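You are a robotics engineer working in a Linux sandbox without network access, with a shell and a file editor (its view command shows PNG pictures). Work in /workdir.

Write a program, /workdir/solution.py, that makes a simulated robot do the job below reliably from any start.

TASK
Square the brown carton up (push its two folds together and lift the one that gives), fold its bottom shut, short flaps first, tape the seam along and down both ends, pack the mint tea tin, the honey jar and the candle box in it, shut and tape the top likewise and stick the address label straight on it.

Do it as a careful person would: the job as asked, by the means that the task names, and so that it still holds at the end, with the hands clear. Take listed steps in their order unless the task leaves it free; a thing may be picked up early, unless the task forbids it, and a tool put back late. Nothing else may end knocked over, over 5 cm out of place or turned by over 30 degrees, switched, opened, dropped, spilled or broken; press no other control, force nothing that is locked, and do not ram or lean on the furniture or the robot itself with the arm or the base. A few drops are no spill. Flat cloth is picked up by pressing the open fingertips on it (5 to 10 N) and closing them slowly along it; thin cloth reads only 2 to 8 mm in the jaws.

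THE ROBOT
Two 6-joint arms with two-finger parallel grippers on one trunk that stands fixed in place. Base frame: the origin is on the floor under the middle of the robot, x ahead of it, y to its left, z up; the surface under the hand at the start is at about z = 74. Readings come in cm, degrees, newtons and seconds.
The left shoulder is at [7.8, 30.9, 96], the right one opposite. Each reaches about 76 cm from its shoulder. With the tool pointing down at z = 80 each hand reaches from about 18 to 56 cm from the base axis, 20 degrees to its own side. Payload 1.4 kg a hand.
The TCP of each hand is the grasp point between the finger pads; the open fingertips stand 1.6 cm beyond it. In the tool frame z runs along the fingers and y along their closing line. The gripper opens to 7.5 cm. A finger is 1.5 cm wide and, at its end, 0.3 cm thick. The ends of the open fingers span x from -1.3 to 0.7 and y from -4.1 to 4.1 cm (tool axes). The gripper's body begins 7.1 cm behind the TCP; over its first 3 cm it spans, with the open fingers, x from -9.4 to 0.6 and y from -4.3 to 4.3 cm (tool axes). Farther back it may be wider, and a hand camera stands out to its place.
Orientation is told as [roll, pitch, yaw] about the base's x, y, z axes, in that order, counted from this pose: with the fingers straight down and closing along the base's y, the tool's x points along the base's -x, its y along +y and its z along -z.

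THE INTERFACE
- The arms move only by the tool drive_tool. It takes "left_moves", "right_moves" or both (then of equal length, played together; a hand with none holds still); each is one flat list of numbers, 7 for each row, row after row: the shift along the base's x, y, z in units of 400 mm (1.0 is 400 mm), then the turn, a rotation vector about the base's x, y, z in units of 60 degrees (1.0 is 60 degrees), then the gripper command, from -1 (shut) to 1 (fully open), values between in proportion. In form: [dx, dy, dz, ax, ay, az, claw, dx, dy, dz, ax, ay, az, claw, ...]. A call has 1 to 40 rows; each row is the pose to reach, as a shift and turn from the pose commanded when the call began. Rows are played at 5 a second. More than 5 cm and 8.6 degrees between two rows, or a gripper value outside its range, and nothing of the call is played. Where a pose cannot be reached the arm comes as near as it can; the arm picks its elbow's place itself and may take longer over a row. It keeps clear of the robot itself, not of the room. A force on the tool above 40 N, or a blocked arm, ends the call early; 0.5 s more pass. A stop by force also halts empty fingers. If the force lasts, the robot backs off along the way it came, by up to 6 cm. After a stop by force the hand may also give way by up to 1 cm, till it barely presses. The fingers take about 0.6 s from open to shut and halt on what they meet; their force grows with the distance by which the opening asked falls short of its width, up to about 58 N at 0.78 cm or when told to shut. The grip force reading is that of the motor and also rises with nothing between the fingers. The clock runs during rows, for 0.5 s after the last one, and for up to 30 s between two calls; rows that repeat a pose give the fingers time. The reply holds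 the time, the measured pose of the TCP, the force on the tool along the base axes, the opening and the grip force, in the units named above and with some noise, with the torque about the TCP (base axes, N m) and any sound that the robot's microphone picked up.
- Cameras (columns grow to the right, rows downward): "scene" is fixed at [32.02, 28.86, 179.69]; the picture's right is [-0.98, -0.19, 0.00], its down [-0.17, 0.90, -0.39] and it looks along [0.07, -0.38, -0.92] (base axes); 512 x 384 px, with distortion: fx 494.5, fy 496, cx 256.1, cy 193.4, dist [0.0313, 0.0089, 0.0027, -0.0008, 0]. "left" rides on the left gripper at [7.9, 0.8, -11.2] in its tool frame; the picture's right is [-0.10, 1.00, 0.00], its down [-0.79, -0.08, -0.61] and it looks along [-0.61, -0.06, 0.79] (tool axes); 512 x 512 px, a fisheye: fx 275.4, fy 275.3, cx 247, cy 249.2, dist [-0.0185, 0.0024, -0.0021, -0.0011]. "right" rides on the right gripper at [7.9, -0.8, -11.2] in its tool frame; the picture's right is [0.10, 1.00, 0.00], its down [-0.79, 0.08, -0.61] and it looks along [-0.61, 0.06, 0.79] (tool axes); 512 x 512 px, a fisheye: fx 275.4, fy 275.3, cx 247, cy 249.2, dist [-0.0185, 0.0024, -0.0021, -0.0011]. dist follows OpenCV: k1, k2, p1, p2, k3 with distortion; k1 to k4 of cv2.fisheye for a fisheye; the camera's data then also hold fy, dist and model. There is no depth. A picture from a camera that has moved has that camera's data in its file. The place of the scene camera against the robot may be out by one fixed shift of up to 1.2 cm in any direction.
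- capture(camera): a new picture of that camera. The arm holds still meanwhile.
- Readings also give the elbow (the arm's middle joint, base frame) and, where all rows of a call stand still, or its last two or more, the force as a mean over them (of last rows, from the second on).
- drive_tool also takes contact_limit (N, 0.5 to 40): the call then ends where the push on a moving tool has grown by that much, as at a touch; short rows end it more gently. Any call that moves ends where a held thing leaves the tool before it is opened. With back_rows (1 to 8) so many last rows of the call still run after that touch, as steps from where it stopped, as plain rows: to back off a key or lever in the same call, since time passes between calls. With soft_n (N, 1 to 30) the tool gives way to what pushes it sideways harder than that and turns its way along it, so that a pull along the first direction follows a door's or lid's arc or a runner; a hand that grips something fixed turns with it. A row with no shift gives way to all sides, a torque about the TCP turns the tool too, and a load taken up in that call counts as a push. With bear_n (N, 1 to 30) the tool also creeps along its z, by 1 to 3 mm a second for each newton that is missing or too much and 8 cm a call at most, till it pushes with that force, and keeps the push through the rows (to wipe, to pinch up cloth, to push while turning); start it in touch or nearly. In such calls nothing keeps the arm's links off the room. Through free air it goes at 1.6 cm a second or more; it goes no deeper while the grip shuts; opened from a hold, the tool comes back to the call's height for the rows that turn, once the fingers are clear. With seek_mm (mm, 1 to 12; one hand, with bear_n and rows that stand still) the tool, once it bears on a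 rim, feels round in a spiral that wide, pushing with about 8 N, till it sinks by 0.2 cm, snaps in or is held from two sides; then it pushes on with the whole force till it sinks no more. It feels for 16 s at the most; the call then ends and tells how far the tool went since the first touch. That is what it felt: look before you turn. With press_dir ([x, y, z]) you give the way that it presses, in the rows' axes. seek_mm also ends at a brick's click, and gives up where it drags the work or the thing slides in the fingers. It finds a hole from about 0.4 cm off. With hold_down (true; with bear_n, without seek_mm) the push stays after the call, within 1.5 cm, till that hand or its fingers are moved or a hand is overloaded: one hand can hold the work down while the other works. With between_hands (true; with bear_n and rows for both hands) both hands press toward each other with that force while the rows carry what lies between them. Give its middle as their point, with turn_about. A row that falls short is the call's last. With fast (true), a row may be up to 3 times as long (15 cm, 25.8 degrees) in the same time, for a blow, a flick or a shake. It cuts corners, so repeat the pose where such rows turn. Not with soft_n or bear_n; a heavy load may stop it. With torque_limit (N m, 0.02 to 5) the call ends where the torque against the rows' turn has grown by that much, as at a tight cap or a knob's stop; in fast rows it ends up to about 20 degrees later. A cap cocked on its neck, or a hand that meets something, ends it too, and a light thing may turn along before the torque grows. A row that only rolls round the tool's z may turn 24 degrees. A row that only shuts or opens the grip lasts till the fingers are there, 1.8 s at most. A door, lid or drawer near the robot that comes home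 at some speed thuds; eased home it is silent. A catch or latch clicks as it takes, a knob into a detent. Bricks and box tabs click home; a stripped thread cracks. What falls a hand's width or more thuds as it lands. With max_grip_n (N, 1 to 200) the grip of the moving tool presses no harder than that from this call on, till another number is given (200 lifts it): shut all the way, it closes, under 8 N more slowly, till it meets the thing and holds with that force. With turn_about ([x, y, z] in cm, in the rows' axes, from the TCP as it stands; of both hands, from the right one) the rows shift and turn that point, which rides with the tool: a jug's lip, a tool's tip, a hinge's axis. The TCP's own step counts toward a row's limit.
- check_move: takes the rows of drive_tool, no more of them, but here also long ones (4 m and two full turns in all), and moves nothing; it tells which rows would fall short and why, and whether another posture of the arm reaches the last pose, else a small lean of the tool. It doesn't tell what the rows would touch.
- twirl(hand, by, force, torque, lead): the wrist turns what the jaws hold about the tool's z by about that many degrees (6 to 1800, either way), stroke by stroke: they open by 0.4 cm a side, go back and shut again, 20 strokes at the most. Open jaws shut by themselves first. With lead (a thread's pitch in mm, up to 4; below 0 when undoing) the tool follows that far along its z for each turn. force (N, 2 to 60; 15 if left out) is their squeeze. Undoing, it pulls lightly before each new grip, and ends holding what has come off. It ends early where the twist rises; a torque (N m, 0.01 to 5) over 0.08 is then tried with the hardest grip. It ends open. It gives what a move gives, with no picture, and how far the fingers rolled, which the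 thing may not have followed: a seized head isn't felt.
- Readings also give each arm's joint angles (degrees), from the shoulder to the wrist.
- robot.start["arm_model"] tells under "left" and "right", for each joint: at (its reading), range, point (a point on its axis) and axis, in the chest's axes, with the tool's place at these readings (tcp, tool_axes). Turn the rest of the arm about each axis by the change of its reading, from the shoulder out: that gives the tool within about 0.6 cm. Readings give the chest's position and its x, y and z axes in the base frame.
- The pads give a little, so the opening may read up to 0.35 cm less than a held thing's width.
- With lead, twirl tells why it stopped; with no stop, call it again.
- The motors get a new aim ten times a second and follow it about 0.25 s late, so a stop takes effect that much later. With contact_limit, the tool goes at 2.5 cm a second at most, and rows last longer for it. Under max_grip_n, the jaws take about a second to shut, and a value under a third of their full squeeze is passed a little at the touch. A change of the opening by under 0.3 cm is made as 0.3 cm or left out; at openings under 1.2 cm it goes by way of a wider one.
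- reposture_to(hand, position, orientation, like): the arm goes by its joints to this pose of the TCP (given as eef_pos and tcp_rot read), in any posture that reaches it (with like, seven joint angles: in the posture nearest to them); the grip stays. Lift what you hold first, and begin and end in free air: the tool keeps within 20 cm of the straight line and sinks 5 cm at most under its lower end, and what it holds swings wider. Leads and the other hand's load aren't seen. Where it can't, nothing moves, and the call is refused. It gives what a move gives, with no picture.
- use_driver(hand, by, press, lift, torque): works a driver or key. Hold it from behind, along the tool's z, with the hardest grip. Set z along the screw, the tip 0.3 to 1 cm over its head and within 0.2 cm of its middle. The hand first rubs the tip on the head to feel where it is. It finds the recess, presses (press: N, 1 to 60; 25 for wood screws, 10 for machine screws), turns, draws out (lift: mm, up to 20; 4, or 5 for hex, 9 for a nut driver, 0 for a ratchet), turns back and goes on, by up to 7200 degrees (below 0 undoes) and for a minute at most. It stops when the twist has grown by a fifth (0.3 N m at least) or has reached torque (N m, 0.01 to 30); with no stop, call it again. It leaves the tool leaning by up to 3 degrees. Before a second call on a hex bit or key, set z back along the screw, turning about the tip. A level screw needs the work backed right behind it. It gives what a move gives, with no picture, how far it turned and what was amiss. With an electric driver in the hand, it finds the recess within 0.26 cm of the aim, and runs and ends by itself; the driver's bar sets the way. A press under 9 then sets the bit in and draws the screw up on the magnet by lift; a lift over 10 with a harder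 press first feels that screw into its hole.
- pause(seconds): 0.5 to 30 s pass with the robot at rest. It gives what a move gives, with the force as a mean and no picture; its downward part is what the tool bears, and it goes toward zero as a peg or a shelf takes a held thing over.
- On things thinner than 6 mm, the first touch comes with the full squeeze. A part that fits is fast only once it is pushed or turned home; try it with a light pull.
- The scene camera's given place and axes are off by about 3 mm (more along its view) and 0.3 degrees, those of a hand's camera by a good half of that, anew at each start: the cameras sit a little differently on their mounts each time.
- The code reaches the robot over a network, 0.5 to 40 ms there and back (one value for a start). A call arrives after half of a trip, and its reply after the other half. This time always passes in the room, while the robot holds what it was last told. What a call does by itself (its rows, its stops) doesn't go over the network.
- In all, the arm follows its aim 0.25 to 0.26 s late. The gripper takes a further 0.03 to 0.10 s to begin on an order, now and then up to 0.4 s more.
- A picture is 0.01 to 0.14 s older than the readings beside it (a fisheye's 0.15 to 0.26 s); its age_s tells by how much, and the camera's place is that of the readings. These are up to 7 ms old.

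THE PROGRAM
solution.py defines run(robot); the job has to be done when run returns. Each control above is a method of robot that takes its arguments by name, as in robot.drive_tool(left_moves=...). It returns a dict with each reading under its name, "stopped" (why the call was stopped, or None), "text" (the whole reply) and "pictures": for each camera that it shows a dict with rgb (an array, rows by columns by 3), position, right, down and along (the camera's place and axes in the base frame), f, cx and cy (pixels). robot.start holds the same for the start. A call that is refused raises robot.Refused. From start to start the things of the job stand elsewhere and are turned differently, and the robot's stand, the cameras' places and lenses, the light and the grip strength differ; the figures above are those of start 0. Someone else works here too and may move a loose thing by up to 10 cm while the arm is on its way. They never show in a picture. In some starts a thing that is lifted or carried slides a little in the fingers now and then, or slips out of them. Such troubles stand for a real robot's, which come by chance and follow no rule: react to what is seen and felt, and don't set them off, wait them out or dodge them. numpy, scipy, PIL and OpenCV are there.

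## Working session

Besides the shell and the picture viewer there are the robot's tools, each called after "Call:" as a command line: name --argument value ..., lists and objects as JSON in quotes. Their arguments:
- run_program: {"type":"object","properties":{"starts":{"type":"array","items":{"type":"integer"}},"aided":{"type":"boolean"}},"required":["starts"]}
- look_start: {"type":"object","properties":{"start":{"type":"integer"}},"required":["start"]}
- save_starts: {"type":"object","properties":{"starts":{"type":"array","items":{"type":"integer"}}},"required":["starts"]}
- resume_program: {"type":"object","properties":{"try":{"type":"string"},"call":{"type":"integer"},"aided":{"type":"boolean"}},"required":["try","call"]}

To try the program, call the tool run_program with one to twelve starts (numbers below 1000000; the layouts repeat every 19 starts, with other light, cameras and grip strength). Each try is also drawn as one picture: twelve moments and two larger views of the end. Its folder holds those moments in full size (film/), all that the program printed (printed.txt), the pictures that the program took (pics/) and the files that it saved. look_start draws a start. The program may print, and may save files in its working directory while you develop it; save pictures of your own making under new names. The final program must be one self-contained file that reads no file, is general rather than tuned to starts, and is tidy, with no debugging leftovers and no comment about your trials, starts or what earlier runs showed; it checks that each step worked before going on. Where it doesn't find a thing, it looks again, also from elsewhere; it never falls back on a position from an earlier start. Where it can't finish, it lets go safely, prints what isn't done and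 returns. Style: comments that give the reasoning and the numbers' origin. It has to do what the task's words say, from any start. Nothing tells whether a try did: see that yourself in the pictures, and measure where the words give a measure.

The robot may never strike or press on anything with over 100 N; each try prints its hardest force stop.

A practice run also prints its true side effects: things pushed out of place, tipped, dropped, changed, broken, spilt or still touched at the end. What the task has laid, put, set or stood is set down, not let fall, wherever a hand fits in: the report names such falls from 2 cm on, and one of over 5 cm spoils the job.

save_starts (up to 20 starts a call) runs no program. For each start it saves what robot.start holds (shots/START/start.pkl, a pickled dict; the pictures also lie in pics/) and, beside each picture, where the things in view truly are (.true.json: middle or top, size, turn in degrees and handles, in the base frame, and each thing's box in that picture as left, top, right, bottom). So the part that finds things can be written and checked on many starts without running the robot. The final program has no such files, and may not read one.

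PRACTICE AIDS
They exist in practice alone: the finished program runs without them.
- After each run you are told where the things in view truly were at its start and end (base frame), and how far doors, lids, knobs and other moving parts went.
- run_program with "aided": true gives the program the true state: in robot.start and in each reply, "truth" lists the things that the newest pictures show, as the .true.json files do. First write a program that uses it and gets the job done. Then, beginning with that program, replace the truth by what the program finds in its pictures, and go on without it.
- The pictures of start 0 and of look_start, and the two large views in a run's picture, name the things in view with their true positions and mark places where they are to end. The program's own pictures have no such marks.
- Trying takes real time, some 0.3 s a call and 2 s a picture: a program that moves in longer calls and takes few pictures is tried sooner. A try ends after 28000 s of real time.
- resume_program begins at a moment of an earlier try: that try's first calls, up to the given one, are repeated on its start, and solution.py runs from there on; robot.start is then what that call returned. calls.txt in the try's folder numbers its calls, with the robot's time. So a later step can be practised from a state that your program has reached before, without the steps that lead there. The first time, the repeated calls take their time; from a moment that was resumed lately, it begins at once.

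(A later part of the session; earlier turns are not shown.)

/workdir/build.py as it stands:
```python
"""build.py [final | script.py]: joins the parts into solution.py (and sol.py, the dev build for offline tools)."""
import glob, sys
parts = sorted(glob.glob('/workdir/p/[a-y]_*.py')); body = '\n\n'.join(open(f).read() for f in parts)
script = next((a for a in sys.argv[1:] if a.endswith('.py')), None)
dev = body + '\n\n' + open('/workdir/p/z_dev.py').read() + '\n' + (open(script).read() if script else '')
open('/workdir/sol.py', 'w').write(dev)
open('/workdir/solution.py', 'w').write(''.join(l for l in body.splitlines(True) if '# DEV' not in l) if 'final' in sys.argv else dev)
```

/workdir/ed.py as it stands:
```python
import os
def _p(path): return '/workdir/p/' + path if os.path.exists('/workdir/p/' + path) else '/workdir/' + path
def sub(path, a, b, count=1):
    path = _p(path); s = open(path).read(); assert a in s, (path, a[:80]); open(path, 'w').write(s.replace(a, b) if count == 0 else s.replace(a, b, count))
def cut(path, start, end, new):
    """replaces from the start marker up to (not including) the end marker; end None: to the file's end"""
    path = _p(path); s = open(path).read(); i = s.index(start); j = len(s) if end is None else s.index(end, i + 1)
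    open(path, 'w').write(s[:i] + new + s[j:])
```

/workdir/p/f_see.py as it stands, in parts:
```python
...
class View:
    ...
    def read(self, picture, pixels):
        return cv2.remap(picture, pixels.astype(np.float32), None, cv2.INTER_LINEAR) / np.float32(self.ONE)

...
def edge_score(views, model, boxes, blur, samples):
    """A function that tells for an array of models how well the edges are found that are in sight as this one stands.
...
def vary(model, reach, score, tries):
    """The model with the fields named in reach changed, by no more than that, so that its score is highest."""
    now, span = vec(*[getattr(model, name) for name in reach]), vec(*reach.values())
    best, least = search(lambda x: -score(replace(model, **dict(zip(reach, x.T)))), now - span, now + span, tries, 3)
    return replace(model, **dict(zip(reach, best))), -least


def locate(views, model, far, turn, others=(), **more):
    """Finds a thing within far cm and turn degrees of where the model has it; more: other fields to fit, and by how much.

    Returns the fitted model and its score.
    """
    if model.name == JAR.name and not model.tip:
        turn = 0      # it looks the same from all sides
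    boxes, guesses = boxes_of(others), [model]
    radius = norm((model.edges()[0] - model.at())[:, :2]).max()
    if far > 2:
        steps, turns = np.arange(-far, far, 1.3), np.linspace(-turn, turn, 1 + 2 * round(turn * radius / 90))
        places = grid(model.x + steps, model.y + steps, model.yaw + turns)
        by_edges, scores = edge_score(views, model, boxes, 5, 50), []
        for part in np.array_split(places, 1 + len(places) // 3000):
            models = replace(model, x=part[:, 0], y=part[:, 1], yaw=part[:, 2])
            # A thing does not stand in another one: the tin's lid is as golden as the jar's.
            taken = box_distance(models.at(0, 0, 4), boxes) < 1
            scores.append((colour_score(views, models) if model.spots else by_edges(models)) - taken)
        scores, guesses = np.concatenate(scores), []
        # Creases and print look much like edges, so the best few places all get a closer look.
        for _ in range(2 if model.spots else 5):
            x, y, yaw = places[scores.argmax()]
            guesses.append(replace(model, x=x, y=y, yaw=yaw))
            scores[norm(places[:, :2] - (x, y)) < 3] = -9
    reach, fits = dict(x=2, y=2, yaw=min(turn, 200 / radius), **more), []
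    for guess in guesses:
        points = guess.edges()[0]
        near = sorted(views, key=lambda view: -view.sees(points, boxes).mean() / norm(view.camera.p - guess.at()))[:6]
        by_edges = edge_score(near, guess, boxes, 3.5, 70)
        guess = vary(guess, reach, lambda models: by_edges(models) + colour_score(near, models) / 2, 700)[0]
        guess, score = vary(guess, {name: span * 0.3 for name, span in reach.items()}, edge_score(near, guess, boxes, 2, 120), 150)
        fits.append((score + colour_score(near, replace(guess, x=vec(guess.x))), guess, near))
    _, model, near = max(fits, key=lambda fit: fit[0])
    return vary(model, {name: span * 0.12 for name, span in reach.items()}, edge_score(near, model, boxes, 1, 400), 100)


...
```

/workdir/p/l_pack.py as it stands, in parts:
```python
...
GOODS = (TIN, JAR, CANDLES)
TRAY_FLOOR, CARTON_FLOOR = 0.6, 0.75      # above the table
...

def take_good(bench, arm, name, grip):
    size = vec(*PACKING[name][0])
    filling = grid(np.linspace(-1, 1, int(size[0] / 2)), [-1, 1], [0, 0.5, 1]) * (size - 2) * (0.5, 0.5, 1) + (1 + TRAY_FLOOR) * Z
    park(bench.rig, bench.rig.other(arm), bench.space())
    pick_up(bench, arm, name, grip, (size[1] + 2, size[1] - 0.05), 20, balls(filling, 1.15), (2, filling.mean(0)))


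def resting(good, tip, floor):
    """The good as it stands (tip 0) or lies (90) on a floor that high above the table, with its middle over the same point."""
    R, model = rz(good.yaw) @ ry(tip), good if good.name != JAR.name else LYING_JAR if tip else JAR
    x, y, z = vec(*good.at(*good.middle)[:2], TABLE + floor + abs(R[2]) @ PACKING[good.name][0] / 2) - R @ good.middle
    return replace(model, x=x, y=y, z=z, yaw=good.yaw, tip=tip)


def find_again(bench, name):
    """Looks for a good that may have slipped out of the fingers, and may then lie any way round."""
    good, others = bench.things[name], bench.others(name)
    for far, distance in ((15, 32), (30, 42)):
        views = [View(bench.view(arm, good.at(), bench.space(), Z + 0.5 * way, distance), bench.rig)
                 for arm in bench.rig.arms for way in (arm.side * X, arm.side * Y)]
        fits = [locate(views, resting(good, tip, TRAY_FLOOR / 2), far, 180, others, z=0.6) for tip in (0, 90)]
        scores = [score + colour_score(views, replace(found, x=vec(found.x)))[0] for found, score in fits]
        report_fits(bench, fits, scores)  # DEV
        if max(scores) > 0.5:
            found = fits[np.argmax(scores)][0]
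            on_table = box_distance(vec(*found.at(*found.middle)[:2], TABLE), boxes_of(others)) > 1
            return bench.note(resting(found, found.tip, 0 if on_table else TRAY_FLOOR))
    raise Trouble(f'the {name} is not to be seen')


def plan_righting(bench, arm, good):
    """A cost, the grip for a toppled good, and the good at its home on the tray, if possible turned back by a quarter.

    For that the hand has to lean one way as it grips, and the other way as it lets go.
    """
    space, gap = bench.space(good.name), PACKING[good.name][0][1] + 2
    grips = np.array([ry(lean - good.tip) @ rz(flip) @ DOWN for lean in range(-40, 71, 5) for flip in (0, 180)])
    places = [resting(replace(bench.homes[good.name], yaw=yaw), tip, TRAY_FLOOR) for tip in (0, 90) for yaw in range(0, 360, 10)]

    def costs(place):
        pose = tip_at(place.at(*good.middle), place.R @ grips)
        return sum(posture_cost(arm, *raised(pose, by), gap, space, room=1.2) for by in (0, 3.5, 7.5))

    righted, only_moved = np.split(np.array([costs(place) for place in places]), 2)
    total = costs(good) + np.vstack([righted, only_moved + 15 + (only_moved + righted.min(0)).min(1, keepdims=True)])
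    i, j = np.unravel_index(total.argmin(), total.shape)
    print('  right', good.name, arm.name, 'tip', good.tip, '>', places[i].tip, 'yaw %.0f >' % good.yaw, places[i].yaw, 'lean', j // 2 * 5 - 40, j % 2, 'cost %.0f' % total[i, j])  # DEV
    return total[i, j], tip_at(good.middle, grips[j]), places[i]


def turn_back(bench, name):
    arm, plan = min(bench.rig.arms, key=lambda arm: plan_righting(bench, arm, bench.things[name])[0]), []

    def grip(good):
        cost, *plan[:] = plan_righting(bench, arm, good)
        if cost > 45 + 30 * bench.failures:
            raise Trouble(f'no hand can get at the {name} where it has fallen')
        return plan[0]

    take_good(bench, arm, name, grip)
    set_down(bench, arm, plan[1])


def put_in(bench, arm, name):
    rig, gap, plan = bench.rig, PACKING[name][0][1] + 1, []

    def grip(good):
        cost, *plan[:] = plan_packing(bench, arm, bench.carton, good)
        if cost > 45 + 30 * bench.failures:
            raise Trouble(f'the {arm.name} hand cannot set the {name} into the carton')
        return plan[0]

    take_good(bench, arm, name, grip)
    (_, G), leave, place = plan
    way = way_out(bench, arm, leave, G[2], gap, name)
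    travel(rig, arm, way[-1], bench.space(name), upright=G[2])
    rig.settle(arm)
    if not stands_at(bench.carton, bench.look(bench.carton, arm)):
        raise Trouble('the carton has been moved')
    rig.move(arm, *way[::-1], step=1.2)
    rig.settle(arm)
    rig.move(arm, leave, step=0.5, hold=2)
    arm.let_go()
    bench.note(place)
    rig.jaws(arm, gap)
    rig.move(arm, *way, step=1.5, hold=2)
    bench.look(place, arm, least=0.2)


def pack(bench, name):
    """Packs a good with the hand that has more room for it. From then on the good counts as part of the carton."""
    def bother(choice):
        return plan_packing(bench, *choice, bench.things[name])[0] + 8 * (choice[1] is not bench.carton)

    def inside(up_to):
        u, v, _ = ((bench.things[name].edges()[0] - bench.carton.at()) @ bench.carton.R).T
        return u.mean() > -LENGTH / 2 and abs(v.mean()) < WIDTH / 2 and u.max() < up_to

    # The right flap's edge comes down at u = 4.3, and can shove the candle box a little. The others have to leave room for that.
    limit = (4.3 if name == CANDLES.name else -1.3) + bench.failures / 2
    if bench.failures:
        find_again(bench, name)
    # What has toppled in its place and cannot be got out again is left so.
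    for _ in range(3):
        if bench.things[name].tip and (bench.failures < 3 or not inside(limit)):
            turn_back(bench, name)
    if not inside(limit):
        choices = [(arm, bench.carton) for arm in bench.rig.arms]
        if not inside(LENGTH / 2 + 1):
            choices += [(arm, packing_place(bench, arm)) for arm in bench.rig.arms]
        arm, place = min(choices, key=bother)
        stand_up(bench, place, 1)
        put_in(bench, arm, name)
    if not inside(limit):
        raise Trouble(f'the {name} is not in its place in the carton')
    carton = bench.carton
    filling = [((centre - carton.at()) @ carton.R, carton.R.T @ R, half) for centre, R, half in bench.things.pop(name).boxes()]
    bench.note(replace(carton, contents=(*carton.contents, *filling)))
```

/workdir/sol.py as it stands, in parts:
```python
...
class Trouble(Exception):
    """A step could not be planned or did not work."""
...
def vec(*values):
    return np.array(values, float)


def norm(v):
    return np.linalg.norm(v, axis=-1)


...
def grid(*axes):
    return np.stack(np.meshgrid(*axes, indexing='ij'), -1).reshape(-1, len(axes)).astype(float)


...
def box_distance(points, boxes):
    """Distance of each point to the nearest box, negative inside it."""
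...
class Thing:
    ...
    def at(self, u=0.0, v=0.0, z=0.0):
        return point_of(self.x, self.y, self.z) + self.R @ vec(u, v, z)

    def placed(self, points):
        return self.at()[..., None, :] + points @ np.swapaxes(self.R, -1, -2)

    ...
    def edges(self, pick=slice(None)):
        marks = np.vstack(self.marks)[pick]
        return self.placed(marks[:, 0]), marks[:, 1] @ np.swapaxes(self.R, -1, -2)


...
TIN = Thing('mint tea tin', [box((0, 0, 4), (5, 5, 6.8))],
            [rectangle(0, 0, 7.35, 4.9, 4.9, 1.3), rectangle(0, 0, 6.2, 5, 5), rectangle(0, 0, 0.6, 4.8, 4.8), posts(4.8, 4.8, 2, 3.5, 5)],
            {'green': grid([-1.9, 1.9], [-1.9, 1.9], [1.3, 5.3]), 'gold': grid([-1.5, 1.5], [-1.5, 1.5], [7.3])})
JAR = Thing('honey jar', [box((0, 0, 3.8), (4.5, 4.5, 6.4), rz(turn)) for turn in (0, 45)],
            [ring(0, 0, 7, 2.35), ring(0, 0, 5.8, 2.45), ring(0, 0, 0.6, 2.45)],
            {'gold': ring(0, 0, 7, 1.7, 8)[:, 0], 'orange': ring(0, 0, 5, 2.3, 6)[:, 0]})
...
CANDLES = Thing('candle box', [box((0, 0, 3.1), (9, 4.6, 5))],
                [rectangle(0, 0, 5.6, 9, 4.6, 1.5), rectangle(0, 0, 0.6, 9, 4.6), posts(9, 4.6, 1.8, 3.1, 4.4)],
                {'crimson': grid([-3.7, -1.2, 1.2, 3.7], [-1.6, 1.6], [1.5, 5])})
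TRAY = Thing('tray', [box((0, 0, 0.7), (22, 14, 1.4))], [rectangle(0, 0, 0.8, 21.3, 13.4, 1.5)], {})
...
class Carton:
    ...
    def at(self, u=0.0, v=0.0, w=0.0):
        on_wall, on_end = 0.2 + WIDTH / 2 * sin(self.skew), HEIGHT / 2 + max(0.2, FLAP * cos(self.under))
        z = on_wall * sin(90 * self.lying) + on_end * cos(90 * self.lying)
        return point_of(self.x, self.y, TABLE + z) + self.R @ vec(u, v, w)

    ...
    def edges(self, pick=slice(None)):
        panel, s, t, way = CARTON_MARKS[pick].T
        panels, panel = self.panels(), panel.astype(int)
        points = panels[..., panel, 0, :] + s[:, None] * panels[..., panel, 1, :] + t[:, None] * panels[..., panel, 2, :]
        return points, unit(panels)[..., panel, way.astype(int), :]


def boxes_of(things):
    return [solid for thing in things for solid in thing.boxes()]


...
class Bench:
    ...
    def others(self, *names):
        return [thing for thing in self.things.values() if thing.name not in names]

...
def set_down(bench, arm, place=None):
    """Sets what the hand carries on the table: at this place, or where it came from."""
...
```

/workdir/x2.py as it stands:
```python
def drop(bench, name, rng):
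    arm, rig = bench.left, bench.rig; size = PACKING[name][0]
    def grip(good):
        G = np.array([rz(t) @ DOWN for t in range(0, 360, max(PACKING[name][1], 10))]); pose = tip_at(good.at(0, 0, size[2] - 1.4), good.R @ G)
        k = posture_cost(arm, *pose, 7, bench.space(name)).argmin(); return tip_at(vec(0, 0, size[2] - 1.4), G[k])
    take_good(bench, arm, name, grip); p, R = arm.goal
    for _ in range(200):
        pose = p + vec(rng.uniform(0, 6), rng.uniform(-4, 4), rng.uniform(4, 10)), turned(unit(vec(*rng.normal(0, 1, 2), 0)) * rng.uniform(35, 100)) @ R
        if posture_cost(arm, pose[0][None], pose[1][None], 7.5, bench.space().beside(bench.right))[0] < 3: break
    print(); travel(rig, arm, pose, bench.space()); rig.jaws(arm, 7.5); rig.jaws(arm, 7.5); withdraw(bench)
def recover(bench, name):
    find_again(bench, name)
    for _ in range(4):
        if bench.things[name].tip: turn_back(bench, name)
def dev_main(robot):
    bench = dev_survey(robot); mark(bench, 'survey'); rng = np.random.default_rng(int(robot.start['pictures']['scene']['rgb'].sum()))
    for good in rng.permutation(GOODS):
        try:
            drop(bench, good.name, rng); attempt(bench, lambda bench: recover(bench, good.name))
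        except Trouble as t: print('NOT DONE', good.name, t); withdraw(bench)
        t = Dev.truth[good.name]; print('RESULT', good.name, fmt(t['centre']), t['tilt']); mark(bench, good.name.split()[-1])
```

```bash
cd /workdir && cat > /tmp/e.py <<'EOF'
from ed import *
sub('f_see.py', '''    radius = norm((model.edges()[0] - model.at())[:, :2]).max()
''', '''    radius = norm((model.edges()[0] - model.at())[:, :2]).max()

    def taken(models):
        """A thing does not stand in another one: the tin's lid is as golden as the jar's."""
        return box_distance(models.at(0, 0, 4), boxes) < 1

''')
sub('f_see.py', '''            # A thing does not stand in another one: the tin's lid is as golden as the jar's.
            taken = box_distance(models.at(0, 0, 4), boxes) < 1
''', '')
sub('f_see.py', 'by_edges(models)) - taken)', 'by_edges(models)) - taken(models))')
sub('f_see.py', 'for _ in range(2 if model.spots else 5):', 'for _ in range(3 if model.spots else 5):')
sub('f_see.py', 'replace(guess, x=vec(guess.x))), guess, near))', 'replace(guess, x=vec(guess.x))) - taken(guess), guess, near))')
sub('f_see.py', '''    return vary(model, {name: span * 0.12 for name, span in reach.items()}, edge_score(near, model, boxes, 1, 400), 100)
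''', '''    model, score = vary(model, {name: span * 0.12 for name, span in reach.items()}, edge_score(near, model, boxes, 1, 400), 100)
    return model, 0 if taken(model) else score
''')
sub('l_pack.py', 'if max(scores) > 0.5:', 'if max(scores) > 0.42:')
sub('l_pack.py', '''    places = [resting(replace(bench.homes[good.name], yaw=yaw), tip, TRAY_FLOOR) for tip in (0, 90) for yaw in range(0, 360, 10)]
''', '''    spots = bench.things[TRAY.name].placed(grid([0, -6, 6], [0, -2.3, 2.3], [5]))      # clear of the tray's rim
    x, y, _ = spots[np.minimum(box_distance(spots, boxes_of(bench.others(good.name, TRAY.name))), 7).argmax()]
    places = [resting(replace(good, x=x, y=y, yaw=yaw, tip=0), tip, TRAY_FLOOR) for tip in (0, 90) for yaw in range(0, 360, 10)]
''')
sub('l_pack.py', 'and the good at its home on the tray, if possible turned back by a quarter.', 'and its next place on the tray: upright, or else lying so that it can be stood up.')
sub('l_pack.py', 'For that the hand has to lean one way', 'To turn it by a quarter, the hand has to lean one way')
sub('l_pack.py', '''    # What has toppled in its place and cannot be got out again is left so.
    for _ in range(3):
        if bench.things[name].tip and (bench.failures < 3 or not inside(limit)):
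            turn_back(bench, name)
''', '''    # What has toppled in its place and cannot be got out again is left so.
    if bench.things[name].tip and (bench.failures < 3 or not inside(limit)):
        set_upright(bench, name)
''')
cut('l_pack.py', 'def turn_back(bench, name):', 'def put_in(', '''def set_upright(bench, name):
    plan = []

    def grip(good):
        cost, *plan[:] = plan_righting(bench, arm, good)
        if cost > 60 + 30 * bench.failures:
            raise Trouble(f'no hand can get at the {name} where it has fallen')
        return plan[0]

    for _ in range(3):
        arm = min(bench.rig.arms, key=lambda arm: plan_righting(bench, arm, bench.things[name])[0])
        take_good(bench, arm, name, grip)
        if not set_down(bench, arm, plan[1]).tip:
            return
    raise Trouble(f'the {name} cannot be stood up again')


''')
EOF
PYTHONPATH=. python3 /tmp/e.py
python3 - <<'EOF'
s = open('/workdir/x2.py').read()
s = s.replace('''    for _ in range(4):
        if bench.things[name].tip: turn_back(bench, name)
''', '''    if bench.things[name].tip: set_upright(bench, name)
    else: take(bench, name); set_down(bench, bench.left, bench.homes[name])
''').replace('def drop(bench, name, rng):', 'def take(bench, name):').replace('''    take_good(bench, arm, name, grip); p, R = arm.goal
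''', '''    take_good(bench, arm, name, grip)
def drop(bench, name, rng):
    arm, rig = bench.left, bench.rig; take(bench, name); p, R = arm.goal
''').replace('rng.uniform(0, 6), rng.uniform(-4, 4)', 'rng.uniform(-2, 4), rng.uniform(-4, 4)').replace('rng.permutation(GOODS)', '(JAR, TIN, CANDLES, JAR)')
open('/workdir/x2.py', 'w').write(s)
EOF
python3 build.py x2.py; grep -a -B14 "NOT DONE" runs/142_start7/out.txt | cut -c1-150
```

```text
[257] r 27.8 14.2 92.2 e -0.3 -0.2 -0.2 F -3 -6 -2 | th=2 29.7 -19.0 74.2 y-93 t0
[260] r 35.3 9.0 90.0 e 0.2 -0.3 -0.3 F -1 -1 2 | th=2 29.7 -19.0 74.2 y-93 t0
  FITS candle box | tip 0 34.8 25.6 77.2 y14 e0.41 c0.26 | tip 90 32.5 24.4 78.0 y191 e0.15 c0.19 | TRUE 34.7 25.4 77.5 y-165 t13 <261>
RESULT candle box 34.7 25.4 77.5 13
MARK box call 261 cpu 24 clock None
[263] r 28.2 -44.2 102.9 e 0.1 0.2 0.1 F 2 0 2 | th=2 29.7 -19.0 74.2 y-93 t0
[265] l 28.5 17.1 86.5 e -0.1 0.1 0.1 F 2 -0 0 | th=2 29.7 -19.0 74.2 y-93 t0
  LOOK honey jar 28.0 16.7 0.0  moved -0.5 -0.4 0.0 score 0.53 err -0.4 -0.7 0.0 0.0
[269] l 28.0 16.7 82.0 e -0.3 0.2 0.0 F 0 1 2 | th=2 29.7 -19.0 74.2 y-93 t0
[271] l 28.0 16.7 82.0 e 0.2 -0.1 -0.1 F -1 2 1 | th=2 29.7 -19.0 74.2 y-93 t0
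[273] l 28.0 16.7 82.0 e 0.2 -0.1 -0.1 F -0 2 1 | th=2 29.7 -19.0 74.2 y-93 t0
[275] l 28.0 16.7 82.0 e 0.2 -0.1 -0.0 F 0 1 1 | th=2 29.7 -19.0 74.2 y-93 t0
[277] l 28.0 16.7 79.0 e -0.0 -0.0 2.2 F -3 6 23 | th=2 29.7 -19.0 74.2 y-93 t0
[279] l 28.0 16.7 79.0 e -0.4 -0.0 1.9 F -3 4 22 | th=2 29.7 -19.0 74.2 y-93 t0
NOT DONE honey jar the fingers missed the honey jar
```

Call:
run_program --starts '[2,3,5,10,14,18]' --aided true

```text
start 2: the program ran to its end; ended at 794 s after 807 calls; force stops 4, the hardest at 48 N; side effects: none; picture: runs/143_start2/film.png
truly, at the start (base frame, cm): brown carton middle [33.2, -12.8, 74.2], turned -94.0 degrees; mint tea tin middle [28.1, 5.7, 78.0], turned 95.0 degrees; brown carton inside top [29.0, -12.5, 81.8], turned -94.0 degrees; honey jar middle [27.5, 13.1, 77.8], turned 95.0 degrees; candle box middle [26.8, 20.5, 77.1], turned -175.0 degrees; address label middle [42.4, 10.8, 81.5], turned -73.0 degrees; brown carton left wall middle [33.5, -9.3, 74.8], turned to 2.0 degrees (shut 90.0, open 0.0); gift tray middle [27.5, 13.1, 74.7], turned 95.0 degrees; brown carton left bottom flap middle [25.3, -8.7, 74.8], turned to 0.0 degrees (shut 90.0, open 0.0); brown carton front bottom flap middle [24.6, -12.2, 74.2], turned to 0.0 degrees (shut 90.0, open 0.0); label feeder middle [44.9, 11.6, 77.7], turned -73.0 degrees; brown carton left top flap middle [41.7, -9.9, 74.8], turned to 0.0 degrees (shut 90.0, open 0.0); brown carton front top flap middle [41.8, -13.4, 74.2], turned to 0.0 degrees (shut 90.0, open 0.0); brown carton back wall middle [32.1, -27.8, 75.1], turned to 178.0 degrees (shut 90.0, open 0.0); brown carton back bottom flap middle [23.5, -27.1, 75.1], turned to 0.0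 degrees (shut 90.0, open 0.0); brown carton back top flap middle [40.7, -28.4, 75.1], turned to 0.0 degrees (shut 90.0, open 0.0)
truly, at the end (base frame, cm): mint tea tin middle [30.7, 6.4, 78.0], turned -119.0 degrees; brown carton inside top [29.0, -12.5, 81.9], turned -94.0 degrees; honey jar middle [22.9, 14.9, 78.2], turned -13.0 degrees; candle box middle [25.3, 20.8, 77.5], turned 179.0 degrees; address label middle [42.4, 10.8, 81.5], turned -73.0 degrees; red tape gun middle [35.2, -52.6, 76.9], turned 11.0 degrees; brown carton back wall middle [32.1, -27.8, 75.1], turned to 178.0 degrees (shut 90.0, open 0.0); brown carton back bottom flap middle [23.5, -27.1, 75.1], turned to 0.0 degrees (shut 90.0, open 0.0); brown carton back top flap middle [40.7, -28.4, 75.1], turned to 0.0 degrees (shut 90.0, open 0.0); brown carton front bottom flap middle [24.6, -12.2, 74.2], turned to -0.0 degrees (shut 90.0, open 0.0); gift tray middle [27.4, 12.9, 74.7], turned 95.0 degrees
truly, parts that move: brown carton left wall turns from 90 (shut) to 0 (open) degrees: 2 at the start, 2 to 2 on the way, 2 at the end; brown carton left bottom flap turns from 90 (shut) to 0 (open) degrees: 0 at the start, 0 to 0.4 on the way, 0.4 at the end; brown carton front bottom flap turns from 90 (shut) to 0 (open) degrees: 0 at the start, 0 to 0 on the way, -0 at the end; brown carton left top flap turns from 90 (shut) to 0 (open) degrees: 0 at the start, 0 to 0 on the way, -0 at the end; brown carton front top flap turns from 90 (shut) to 0 (open) degrees: 0 at the start, 0 to 0 on the way, 0 at the end; brown carton back wall turns from 90 (shut) to 0 (open) degrees: 178 at the start, 178 to 178 on the way, 178 at the end; brown carton back bottom flap turns from 90 (shut) to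 0 (open) degrees: 0 at the start, 0 to 0 on the way, 0 at the end; brown carton back top flap turns from 90 (shut) to 0 (open) degrees: 0 at the start, 0 to 0 on the way, 0 at the end
wall 849 cpu 48

start 3: the program ran to its end; ended at 797 s after 815 calls; force stops 0; side effects: none; picture: runs/143_start3/film.png
truly, at the start (base frame, cm): brown carton middle [37.5, -16.0, 74.2], turned -90.0 degrees; mint tea tin middle [31.1, 2.7, 78.0], turned 95.0 degrees; brown carton inside top [33.3, -16.0, 81.8], turned -90.0 degrees; honey jar middle [30.4, 10.1, 77.8], turned 95.0 degrees; candle box middle [29.7, 17.5, 77.1], turned -175.0 degrees; address label middle [49.4, 12.0, 81.5], turned -90.0 degrees; gift tray middle [30.4, 10.1, 74.7], turned 95.0 degrees; brown carton back wall middle [37.5, -31.0, 75.1], turned to 178.0 degrees (shut 90.0, open 0.0); brown carton back bottom flap middle [28.9, -31.0, 75.1], turned to 0.0 degrees (shut 90.0, open 0.0); brown carton right wall middle [37.5, -34.5, 74.4], turned to 2.0 degrees (shut 90.0, open 0.0); brown carton front bottom flap middle [28.9, -16.0, 74.2], turned to 0.0 degrees (shut 90.0, open 0.0); brown carton left wall middle [37.5, -12.5, 74.8], turned to 2.0 degrees (shut 90.0, open 0.0); brown carton back top flap middle [46.2, -31.0, 75.1], turned to 0.0 degrees (shut 90.0, open 0.0); brown carton right bottom flap middle [29.3, -34.5, 74.4], turned to -0.0 degrees (shut 90.0, open 0.0); brown carton left bottom flap middle [29.3, -12.5, 74.8], turned to 0.0 degrees (shut 90.0, open 0.0); brown carton front top flap middle [46.2, -16.0, 74.2], turned to 0.0 degrees (shut 90.0, open 0.0)
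truly, at the end (base frame, cm): brown carton middle [37.5, -16.0, 74.2], turned -90.0 degrees; mint tea tin middle [28.4, 2.7, 78.4], turned 57.0 degrees; brown carton inside top [33.3, -16.0, 81.8], turned -90.0 degrees; honey jar middle [34.3, 7.6, 78.1], turned -94.0 degrees; candle box middle [30.2, 17.2, 77.1], turned -175.0 degrees; address label middle [49.4, 12.0, 81.5], turned -90.0 degrees; brown carton right bottom flap middle [29.3, -34.5, 74.4], turned to -0.0 degrees (shut 90.0, open 0.0); brown carton back bottom flap middle [28.9, -31.0, 75.1], turned to 0.0 degrees (shut 90.0, open 0.0); brown carton right wall middle [37.5, -34.5, 74.4], turned to 2.0 degrees (shut 90.0, open 0.0); red tape gun middle [40.5, -55.0, 76.9], turned 0.0 degrees; brown carton back wall middle [37.5, -31.0, 75.1], turned to 178.0 degrees (shut 90.0, open 0.0); brown carton right top flap middle [45.8, -34.5, 74.4], turned to -0.0 degrees (shut 90.0, open 0.0); brown carton back top flap middle [46.2, -31.0, 75.1], turned to 0.0 degrees (shut 90.0, open 0.0); brown carton front bottom flap middle [28.9, -16.0, 74.2], turned to 0.0 degrees (shut 90.0, open 0.0); brown carton left bottom flap middle [29.3, -12.5, 74.8], turned to 0.0 degrees (shut 90.0, open 0.0)
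truly, parts that move: brown carton back wall turns from 90 (shut) to 0 (open) degrees: 178 at the start, 178 to 178 on the way, 178 at the end; brown carton back bottom flap turns from 90 (shut) to 0 (open) degrees: 0 at the start, 0 to 0 on the way, 0 at the end; brown carton right wall turns from 90 (shut) to 0 (open) degrees: 2 at the start, 2 to 2 on the way, 2 at the end; brown carton front bottom flap turns from 90 (shut) to 0 (open) degrees: 0 at the start, 0 to 0 on the way, 0 at the end; brown carton left wall turns from 90 (shut) to 0 (open) degrees: 2 at the start, 2 to 2 on the way, 2 at the end; brown carton back top flap turns from 90 (shut) to 0 (open) degrees: 0 at the start, 0 to 0 on the way, 0 at the end; brown carton right bottom flap turns from 90 (shut) to 0 (open) degrees: -0 at the start, -0 to -0 on the way, -0 at the end; brown carton left bottom flap turns from 90 (shut) to 0 (open) degrees: 0 at the start, 0 to 0 on the way, 0 at the end
wall 884 cpu 54

start 5: the program ran to its end; ended at 522 s after 466 calls; force stops 0; side effects: none; picture: runs/143_start5/film.png
truly, at the start (base frame, cm): brown carton middle [43.8, -11.3, 74.2], turned -76.0 degrees; mint tea tin middle [36.4, 19.0, 78.0], turned 79.0 degrees; brown carton inside top [39.8, -12.3, 81.8], turned -76.0 degrees; honey jar middle [37.8, 26.3, 77.8], turned 79.0 degrees; candle box middle [39.2, 33.6, 77.1], turned 169.0 degrees; address label middle [54.4, 15.8, 81.5], turned -74.0 degrees; brown carton left bottom flap middle [35.0, -9.9, 74.8], turned to 0.0 degrees (shut 90.0, open 0.0); brown carton front bottom flap middle [35.5, -13.4, 74.2], turned to 0.0 degrees (shut 90.0, open 0.0); brown carton left wall middle [43.0, -7.9, 74.8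], turned to 2.0 degrees (shut 90.0, open 0.0); brown carton left top flap middle [51.0, -6.0, 74.8], turned to 0.0 degrees (shut 90.0, open 0.0); brown carton back bottom flap middle [39.0, -27.9, 75.1], turned to 0.0 degrees (shut 90.0, open 0.0); brown carton front top flap middle [52.2, -9.3, 74.2], turned to 0.0 degrees (shut 90.0, open 0.0); brown carton back wall middle [47.4, -25.9, 75.1], turned to 178.0 degrees (shut 90.0, open 0.0); gift tray middle [37.8, 26.3, 74.7], turned 79.0 degrees; brown carton back top flap middle [55.8, -23.8, 75.1], turned to 0.0 degrees (shut 90.0, open 0.0); label feeder middle [56.9, 16.5, 77.7], turned -74.0 degrees
truly, at the end (base frame, cm): brown carton middle [43.8, -11.3, 74.2], turned -76.0 degrees; mint tea tin middle [48.9, 16.4, 77.4], turned 103.0 degrees; brown carton inside top [39.8, -12.3, 81.8], turned -76.0 degrees; honey jar middle [34.5, 24.5, 77.1], turned 110.0 degrees; candle box middle [38.5, 33.6, 77.1], turned 168.0 degrees; address label middle [54.4, 15.8, 81.5], turned -74.0 degrees; red tape gun middle [44.4, -54.4, 76.9], turned 1.0 degrees; brown carton back bottom flap middle [39.0, -27.9, 75.1], turned to 0.0 degrees (shut 90.0, open 0.0); gift tray middle [37.8, 26.3, 74.7], turned 79.0 degrees; brown carton back wall middle [47.4, -25.9, 75.1], turned to 178.0 degrees (shut 90.0, open 0.0)
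truly, parts that move: brown carton left bottom flap turns from 90 (shut) to 0 (open) degrees: 0 at the start, 0 to 0 on the way, 0 at the end; brown carton front bottom flap turns from 90 (shut) to 0 (open) degrees: 0 at the start, 0 to 0 on the way, 0 at the end; brown carton left wall turns from 90 (shut) to 0 (open) degrees: 2 at the start, 2 to 2 on the way, 2 at the end; brown carton left top flap turns from 90 (shut) to 0 (open) degrees: 0 at the start, 0 to 0 on the way, 0 at the end; brown carton back bottom flap turns from 90 (shut) to 0 (open) degrees: 0 at the start, 0 to 0 on the way, 0 at the end; brown carton front top flap turns from 90 (shut) to 0 (open) degrees: 0 at the start, 0 to 0 on the way, 0 at the end; brown carton back wall turns from 90 (shut) to 0 (open) degrees: 178 at the start, 178 to 178 on the way, 178 at the end; brown carton back top flap turns from 90 (shut) to 0 (open) degrees: 0 at the start, 0 to 0 on the way, 0 at the end
wall 559 cpu 47

start 10: the program ran to its end; ended at 610 s after 571 calls; force stops 0; side effects: gift tea on the floor; picture: runs/143_start10/film.png
truly, at the start (base frame, cm): brown carton middle [44.2, -20.5, 74.2], turned -89.0 degrees; mint tea tin middle [30.5, 5.9, 78.0], turned 1.0 degrees; brown carton inside top [40.0, -20.6, 81.8], turned -89.0 degrees; honey jar middle [37.9, 6.1, 77.8], turned 1.0 degrees; candle box middle [45.3, 6.2, 77.1], turned 91.0 degrees; address label middle [55.4, 10.3, 81.5], turned -78.0 degrees; brown carton left bottom flap middle [35.9, -17.2, 74.8], turned to 0.0 degrees (shut 90.0, open 0.0); brown carton front bottom flap middle [35.6, -20.7, 74.2], turned to 0.0 degrees (shut 90.0, open 0.0); brown carton left wall middle [44.1, -17.0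, 74.8], turned to 2.0 degrees (shut 90.0, open 0.0); brown carton back bottom flap middle [35.9, -35.7, 75.1], turned to 0.0 degrees (shut 90.0, open 0.0); brown carton back wall middle [44.6, -35.5, 75.1], turned to 178.0 degrees (shut 90.0, open 0.0); brown carton left top flap middle [52.4, -16.8, 74.8], turned to 0.0 degrees (shut 90.0, open 0.0); brown carton front top flap middle [52.8, -20.3, 74.2], turned to 0.0 degrees (shut 90.0, open 0.0); brown carton back top flap middle [53.2, -35.3, 75.1], turned to 0.0 degrees (shut 90.0, open 0.0); gift tray middle [37.9, 6.1, 74.7], turned 1.0 degrees; red tape gun middle [43.2, -54.5, 76.9], turned 18.0 degrees
truly, at the end (base frame, cm): brown carton middle [44.2, -20.5, 74.2], turned -89.0 degrees; mint tea tin middle [28.6, -45.7, 2.5], turned -159.0 degrees; brown carton inside top [40.0, -20.6, 81.8], turned -89.0 degrees; honey jar middle [37.9, 8.1, 77.8], turned -28.0 degrees; candle box middle [44.5, 8.2, 77.5], turned -95.0 degrees; address label middle [55.5, 10.3, 81.5], turned -78.0 degrees; gift tray middle [37.9, 6.1, 74.7], turned 1.0 degrees; label feeder middle [58.0, 10.9, 77.7], turned -78.0 degrees; brown carton left bottom flap middle [35.9, -17.2, 74.8], turned to 0.0 degrees (shut 90.0, open 0.0); brown carton left wall middle [44.1, -17.0, 74.8], turned to 2.0 degrees (shut 90.0, open 0.0); brown carton back bottom flap middle [35.9, -35.7, 75.1], turned to 0.0 degrees (shut 90.0, open 0.0); brown carton left top flap middle [52.4, -16.8, 74.8], turned to 0.0 degrees (shut 90.0, open 0.0); brown carton front bottom flap middle [35.6, -20.7, 74.2], turned to 0.0 degrees (shut 90.0, open 0.0); red tape gun middle [43.2, -54.5, 76.9], turned 18.0 degrees; brown carton back wall middle [44.6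, -35.5, 75.1], turned to 178.0 degrees (shut 90.0, open 0.0); brown carton front top flap middle [52.8, -20.3, 74.2], turned to 0.0 degrees (shut 90.0, open 0.0)
truly, parts that move: brown carton left bottom flap turns from 90 (shut) to 0 (open) degrees: 0 at the start, 0 to 0 on the way, 0 at the end; brown carton front bottom flap turns from 90 (shut) to 0 (open) degrees: 0 at the start, 0 to 0 on the way, 0 at the end; brown carton left wall turns from 90 (shut) to 0 (open) degrees: 2 at the start, 2 to 2 on the way, 2 at the end; brown carton back bottom flap turns from 90 (shut) to 0 (open) degrees: 0 at the start, 0 to 0 on the way, 0 at the end; brown carton back wall turns from 90 (shut) to 0 (open) degrees: 178 at the start, 178 to 178 on the way, 178 at the end; brown carton left top flap turns from 90 (shut) to 0 (open) degrees: 0 at the start, 0 to 0 on the way, 0 at the end; brown carton front top flap turns from 90 (shut) to 0 (open) degrees: 0 at the start, 0 to 0 on the way, 0 at the end; brown carton back top flap turns from 90 (shut) to 0 (open) degrees: 0 at the start, 0 to 0 on the way, 0 at the end
wall 674 cpu 59

start 14: the program ran to its end; ended at 553 s after 517 calls; force stops 0; side effects: gift candles is still touched; picture: runs/143_start14/film.png
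truly, at the start (base frame, cm): brown carton middle [27.3, -21.2, 74.2], turned -84.0 degrees; mint tea tin middle [27.8, 3.5, 78.0], turned 82.0 degrees; brown carton inside top [23.1, -21.7, 81.8], turned -84.0 degrees; honey jar middle [28.8, 10.8, 77.8], turned 82.0 degrees; candle box middle [29.9, 18.2, 77.1], turned 172.0 degrees; address label middle [44.9, 10.5, 81.5], turned -87.0 degrees; brown carton left wall middle [26.9, -17.7, 74.8], turned to 2.0 degrees (shut 90.0, open 0.0); brown carton left top flap middle [35.1, -16.9, 74.8], turned to 0.0 degrees (shut 90.0, open 0.0); brown carton left bottom flap middle [18.7, -18.6, 74.8], turned to 0.0 degrees (shut 90.0, open 0.0); brown carton front top flap middle [35.9, -20.3, 74.2], turned to 0.0 degrees (shut 90.0, open 0.0); brown carton front bottom flap middle [18.7, -22.2, 74.2], turned to 0.0 degrees (shut 90.0, open 0.0); brown carton back wall middle [28.9, -36.1, 75.1], turned to 178.0 degrees (shut 90.0, open 0.0); brown carton back top flap middle [37.4, -35.2, 75.1], turned to 0.0 degrees (shut 90.0, open 0.0); brown carton back bottom flap middle [20.3, -37.1, 75.1], turned to 0.0 degrees (shut 90.0, open 0.0); gift tray middle [28.8, 10.8, 74.7], turned 82.0 degrees; label feeder middle [47.5, 10.7, 77.7], turned -87.0 degrees
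truly, at the end (base frame, cm): brown carton middle [27.3, -21.2, 74.2], turned -84.0 degrees; mint tea tin middle [27.4, 4.2, 78.0], turned 83.0 degrees; brown carton inside top [23.1, -21.7, 81.8], turned -84.0 degrees; honey jar middle [26.5, 11.4, 77.8], turned -47.0 degrees; candle box middle [36.8, 14.7, 88.1], turned 163.0 degrees; address label middle [44.9, 10.5, 81.8], turned -87.0 degrees; label feeder middle [47.5, 10.7, 77.7], turned -87.0 degrees; gift tray middle [28.8, 10.8, 74.7], turned 82.0 degrees; brown carton back wall middle [28.9, -36.1, 75.1], turned to 178.0 degrees (shut 90.0, open 0.0); brown carton back bottom flap middle [20.3, -37.1, 75.1], turned to 0.0 degrees (shut 90.0, open 0.0); brown carton back top flap middle [37.4, -35.2, 75.1], turned to 0.0 degrees (shut 90.0, open 0.0); red tape gun middle [32.6, -60.8, 76.9], turned -21.0 degrees; brown carton left top flap middle [35.1, -16.9, 74.8], turned to 0.0 degrees (shut 90.0, open 0.0); brown carton left wall middle [26.9, -17.7, 74.8], turned to 2.0 degrees (shut 90.0, open 0.0); brown carton front top flap middle [35.9, -20.3, 74.2], turned to 0.0 degrees (shut 90.0, open 0.0); brown carton front bottom flap middle [18.7, -22.2, 74.2], turned to 0.0 degrees (shut 90.0, open 0.0)
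truly, parts that move: brown carton left wall turns from 90 (shut) to 0 (open) degrees: 2 at the start, 2 to 2 on the way, 2 at the end; brown carton left top flap turns from 90 (shut) to 0 (open) degrees: 0 at the start, 0 to 0 on the way, 0 at the end; brown carton left bottom flap turns from 90 (shut) to 0 (open) degrees: 0 at the start, 0 to 0 on the way, 0 at the end; brown carton front top flap turns from 90 (shut) to 0 (open) degrees: 0 at the start, 0 to 0 on the way, 0 at the end; brown carton front bottom flap turns from 90 (shut) to 0 (open) degrees: 0 at the start, 0 to 0 on the way, 0 at the end; brown carton back wall turns from 90 (shut) to 0 (open) degrees: 178 at the start, 178 to 178 on the way, 178 at the end; brown carton back top flap turns from 90 (shut) to 0 (open) degrees: 0 at the start, 0 to 0 on the way, 0 at the end; brown carton back bottom flap turns from 90 (shut) to 0 (open) degrees: 0 at the start, 0 to 0 on the way, 0 at the end
EXC
wall 613 cpu 45

start 18: the program ran to its end; ended at 601 s after 565 calls; force stops 0; side effects: none; picture: runs/143_start18/film.png
truly, at the start (base frame, cm): brown carton middle [40.7, -8.1, 74.2], turned -85.0 degrees; mint tea tin middle [31.5, 24.4, 78.0], turned -90.0 degrees; brown carton inside top [36.5, -8.5, 81.8], turned -85.0 degrees; honey jar middle [31.5, 17.0, 77.8], turned -90.0 degrees; candle box middle [31.5, 9.6, 77.1], turned 0.0 degrees; address label middle [49.4, 17.0, 81.5], turned -90.0 degrees; brown carton front bottom flap middle [32.1, -8.8, 74.2], turned to 0.0 degrees (shut 90.0, open 0.0); brown carton left bottom flap middle [32.2, -5.3, 74.8], turned to 0.0 degrees (shut 90.0, open 0.0); brown carton left wall middle [40.4, -4.6, 74.8],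 turned to 2.0 degrees (shut 90.0, open 0.0); brown carton back bottom flap middle [33.3, -23.8, 75.1], turned to 0.0 degrees (shut 90.0, open 0.0); brown carton back wall middle [41.9, -23.1, 75.1], turned to 178.0 degrees (shut 90.0, open 0.0); brown carton left top flap middle [48.7, -4.0, 74.8], turned to 0.0 degrees (shut 90.0, open 0.0); brown carton front top flap middle [49.3, -7.4, 74.2], turned to 0.0 degrees (shut 90.0, open 0.0); brown carton back top flap middle [50.5, -22.4, 75.1], turned to 0.0 degrees (shut 90.0, open 0.0); gift tray middle [31.5, 17.0, 74.7], turned -90.0 degrees; leaflet middle [69.0, -15.0, 87.3], turned -90.0 degrees
truly, at the end (base frame, cm): brown carton middle [40.7, -8.1, 74.2], turned -85.0 degrees; mint tea tin middle [34.0, 22.9, 78.0], turned -20.0 degrees; brown carton inside top [36.5, -8.5, 81.8], turned -85.0 degrees; honey jar middle [28.5, 17.8, 77.1], turned -140.0 degrees; candle box middle [31.7, 9.5, 77.1], turned 0.0 degrees; address label middle [49.4, 17.0, 81.5], turned -90.0 degrees; red tape gun middle [40.6, -50.0, 76.9], turned 0.0 degrees; brown carton back bottom flap middle [33.3, -23.8, 75.1], turned to 0.0 degrees (shut 90.0, open 0.0); brown carton back wall middle [41.9, -23.1, 75.1], turned to 178.0 degrees (shut 90.0, open 0.0); gift tray middle [31.5, 17.0, 74.7], turned -90.0 degrees; brown carton back top flap middle [50.5, -22.4, 75.1], turned to 0.0 degrees (shut 90.0, open 0.0); brown carton front bottom flap middle [32.1, -8.8, 74.2], turned to 0.0 degrees (shut 90.0, open 0.0)
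truly, parts that move: brown carton front bottom flap turns from 90 (shut) to 0 (open) degrees: 0 at the start, 0 to 0 on the way, 0 at the end; brown carton left bottom flap turns from 90 (shut) to 0 (open) degrees: 0 at the start, 0 to 0 on the way, 0 at the end; brown carton left wall turns from 90 (shut) to 0 (open) degrees: 2 at the start, 2 to 2 on the way, 2 at the end; brown carton back bottom flap turns from 90 (shut) to 0 (open) degrees: 0 at the start, 0 to 0 on the way, 0 at the end; brown carton back wall turns from 90 (shut) to 0 (open) degrees: 178 at the start, 178 to 178 on the way, 178 at the end; brown carton left top flap turns from 90 (shut) to 0 (open) degrees: 0 at the start, 0 to 0 on the way, 0 at the end; brown carton front top flap turns from 90 (shut) to 0 (open) degrees: 0 at the start, 0 to 0 on the way, 0 at the end; brown carton back top flap turns from 90 (shut) to 0 (open) degrees: 0 at the start, 0 to 0 on the way, 0 at the end
wall 687 cpu 65
```

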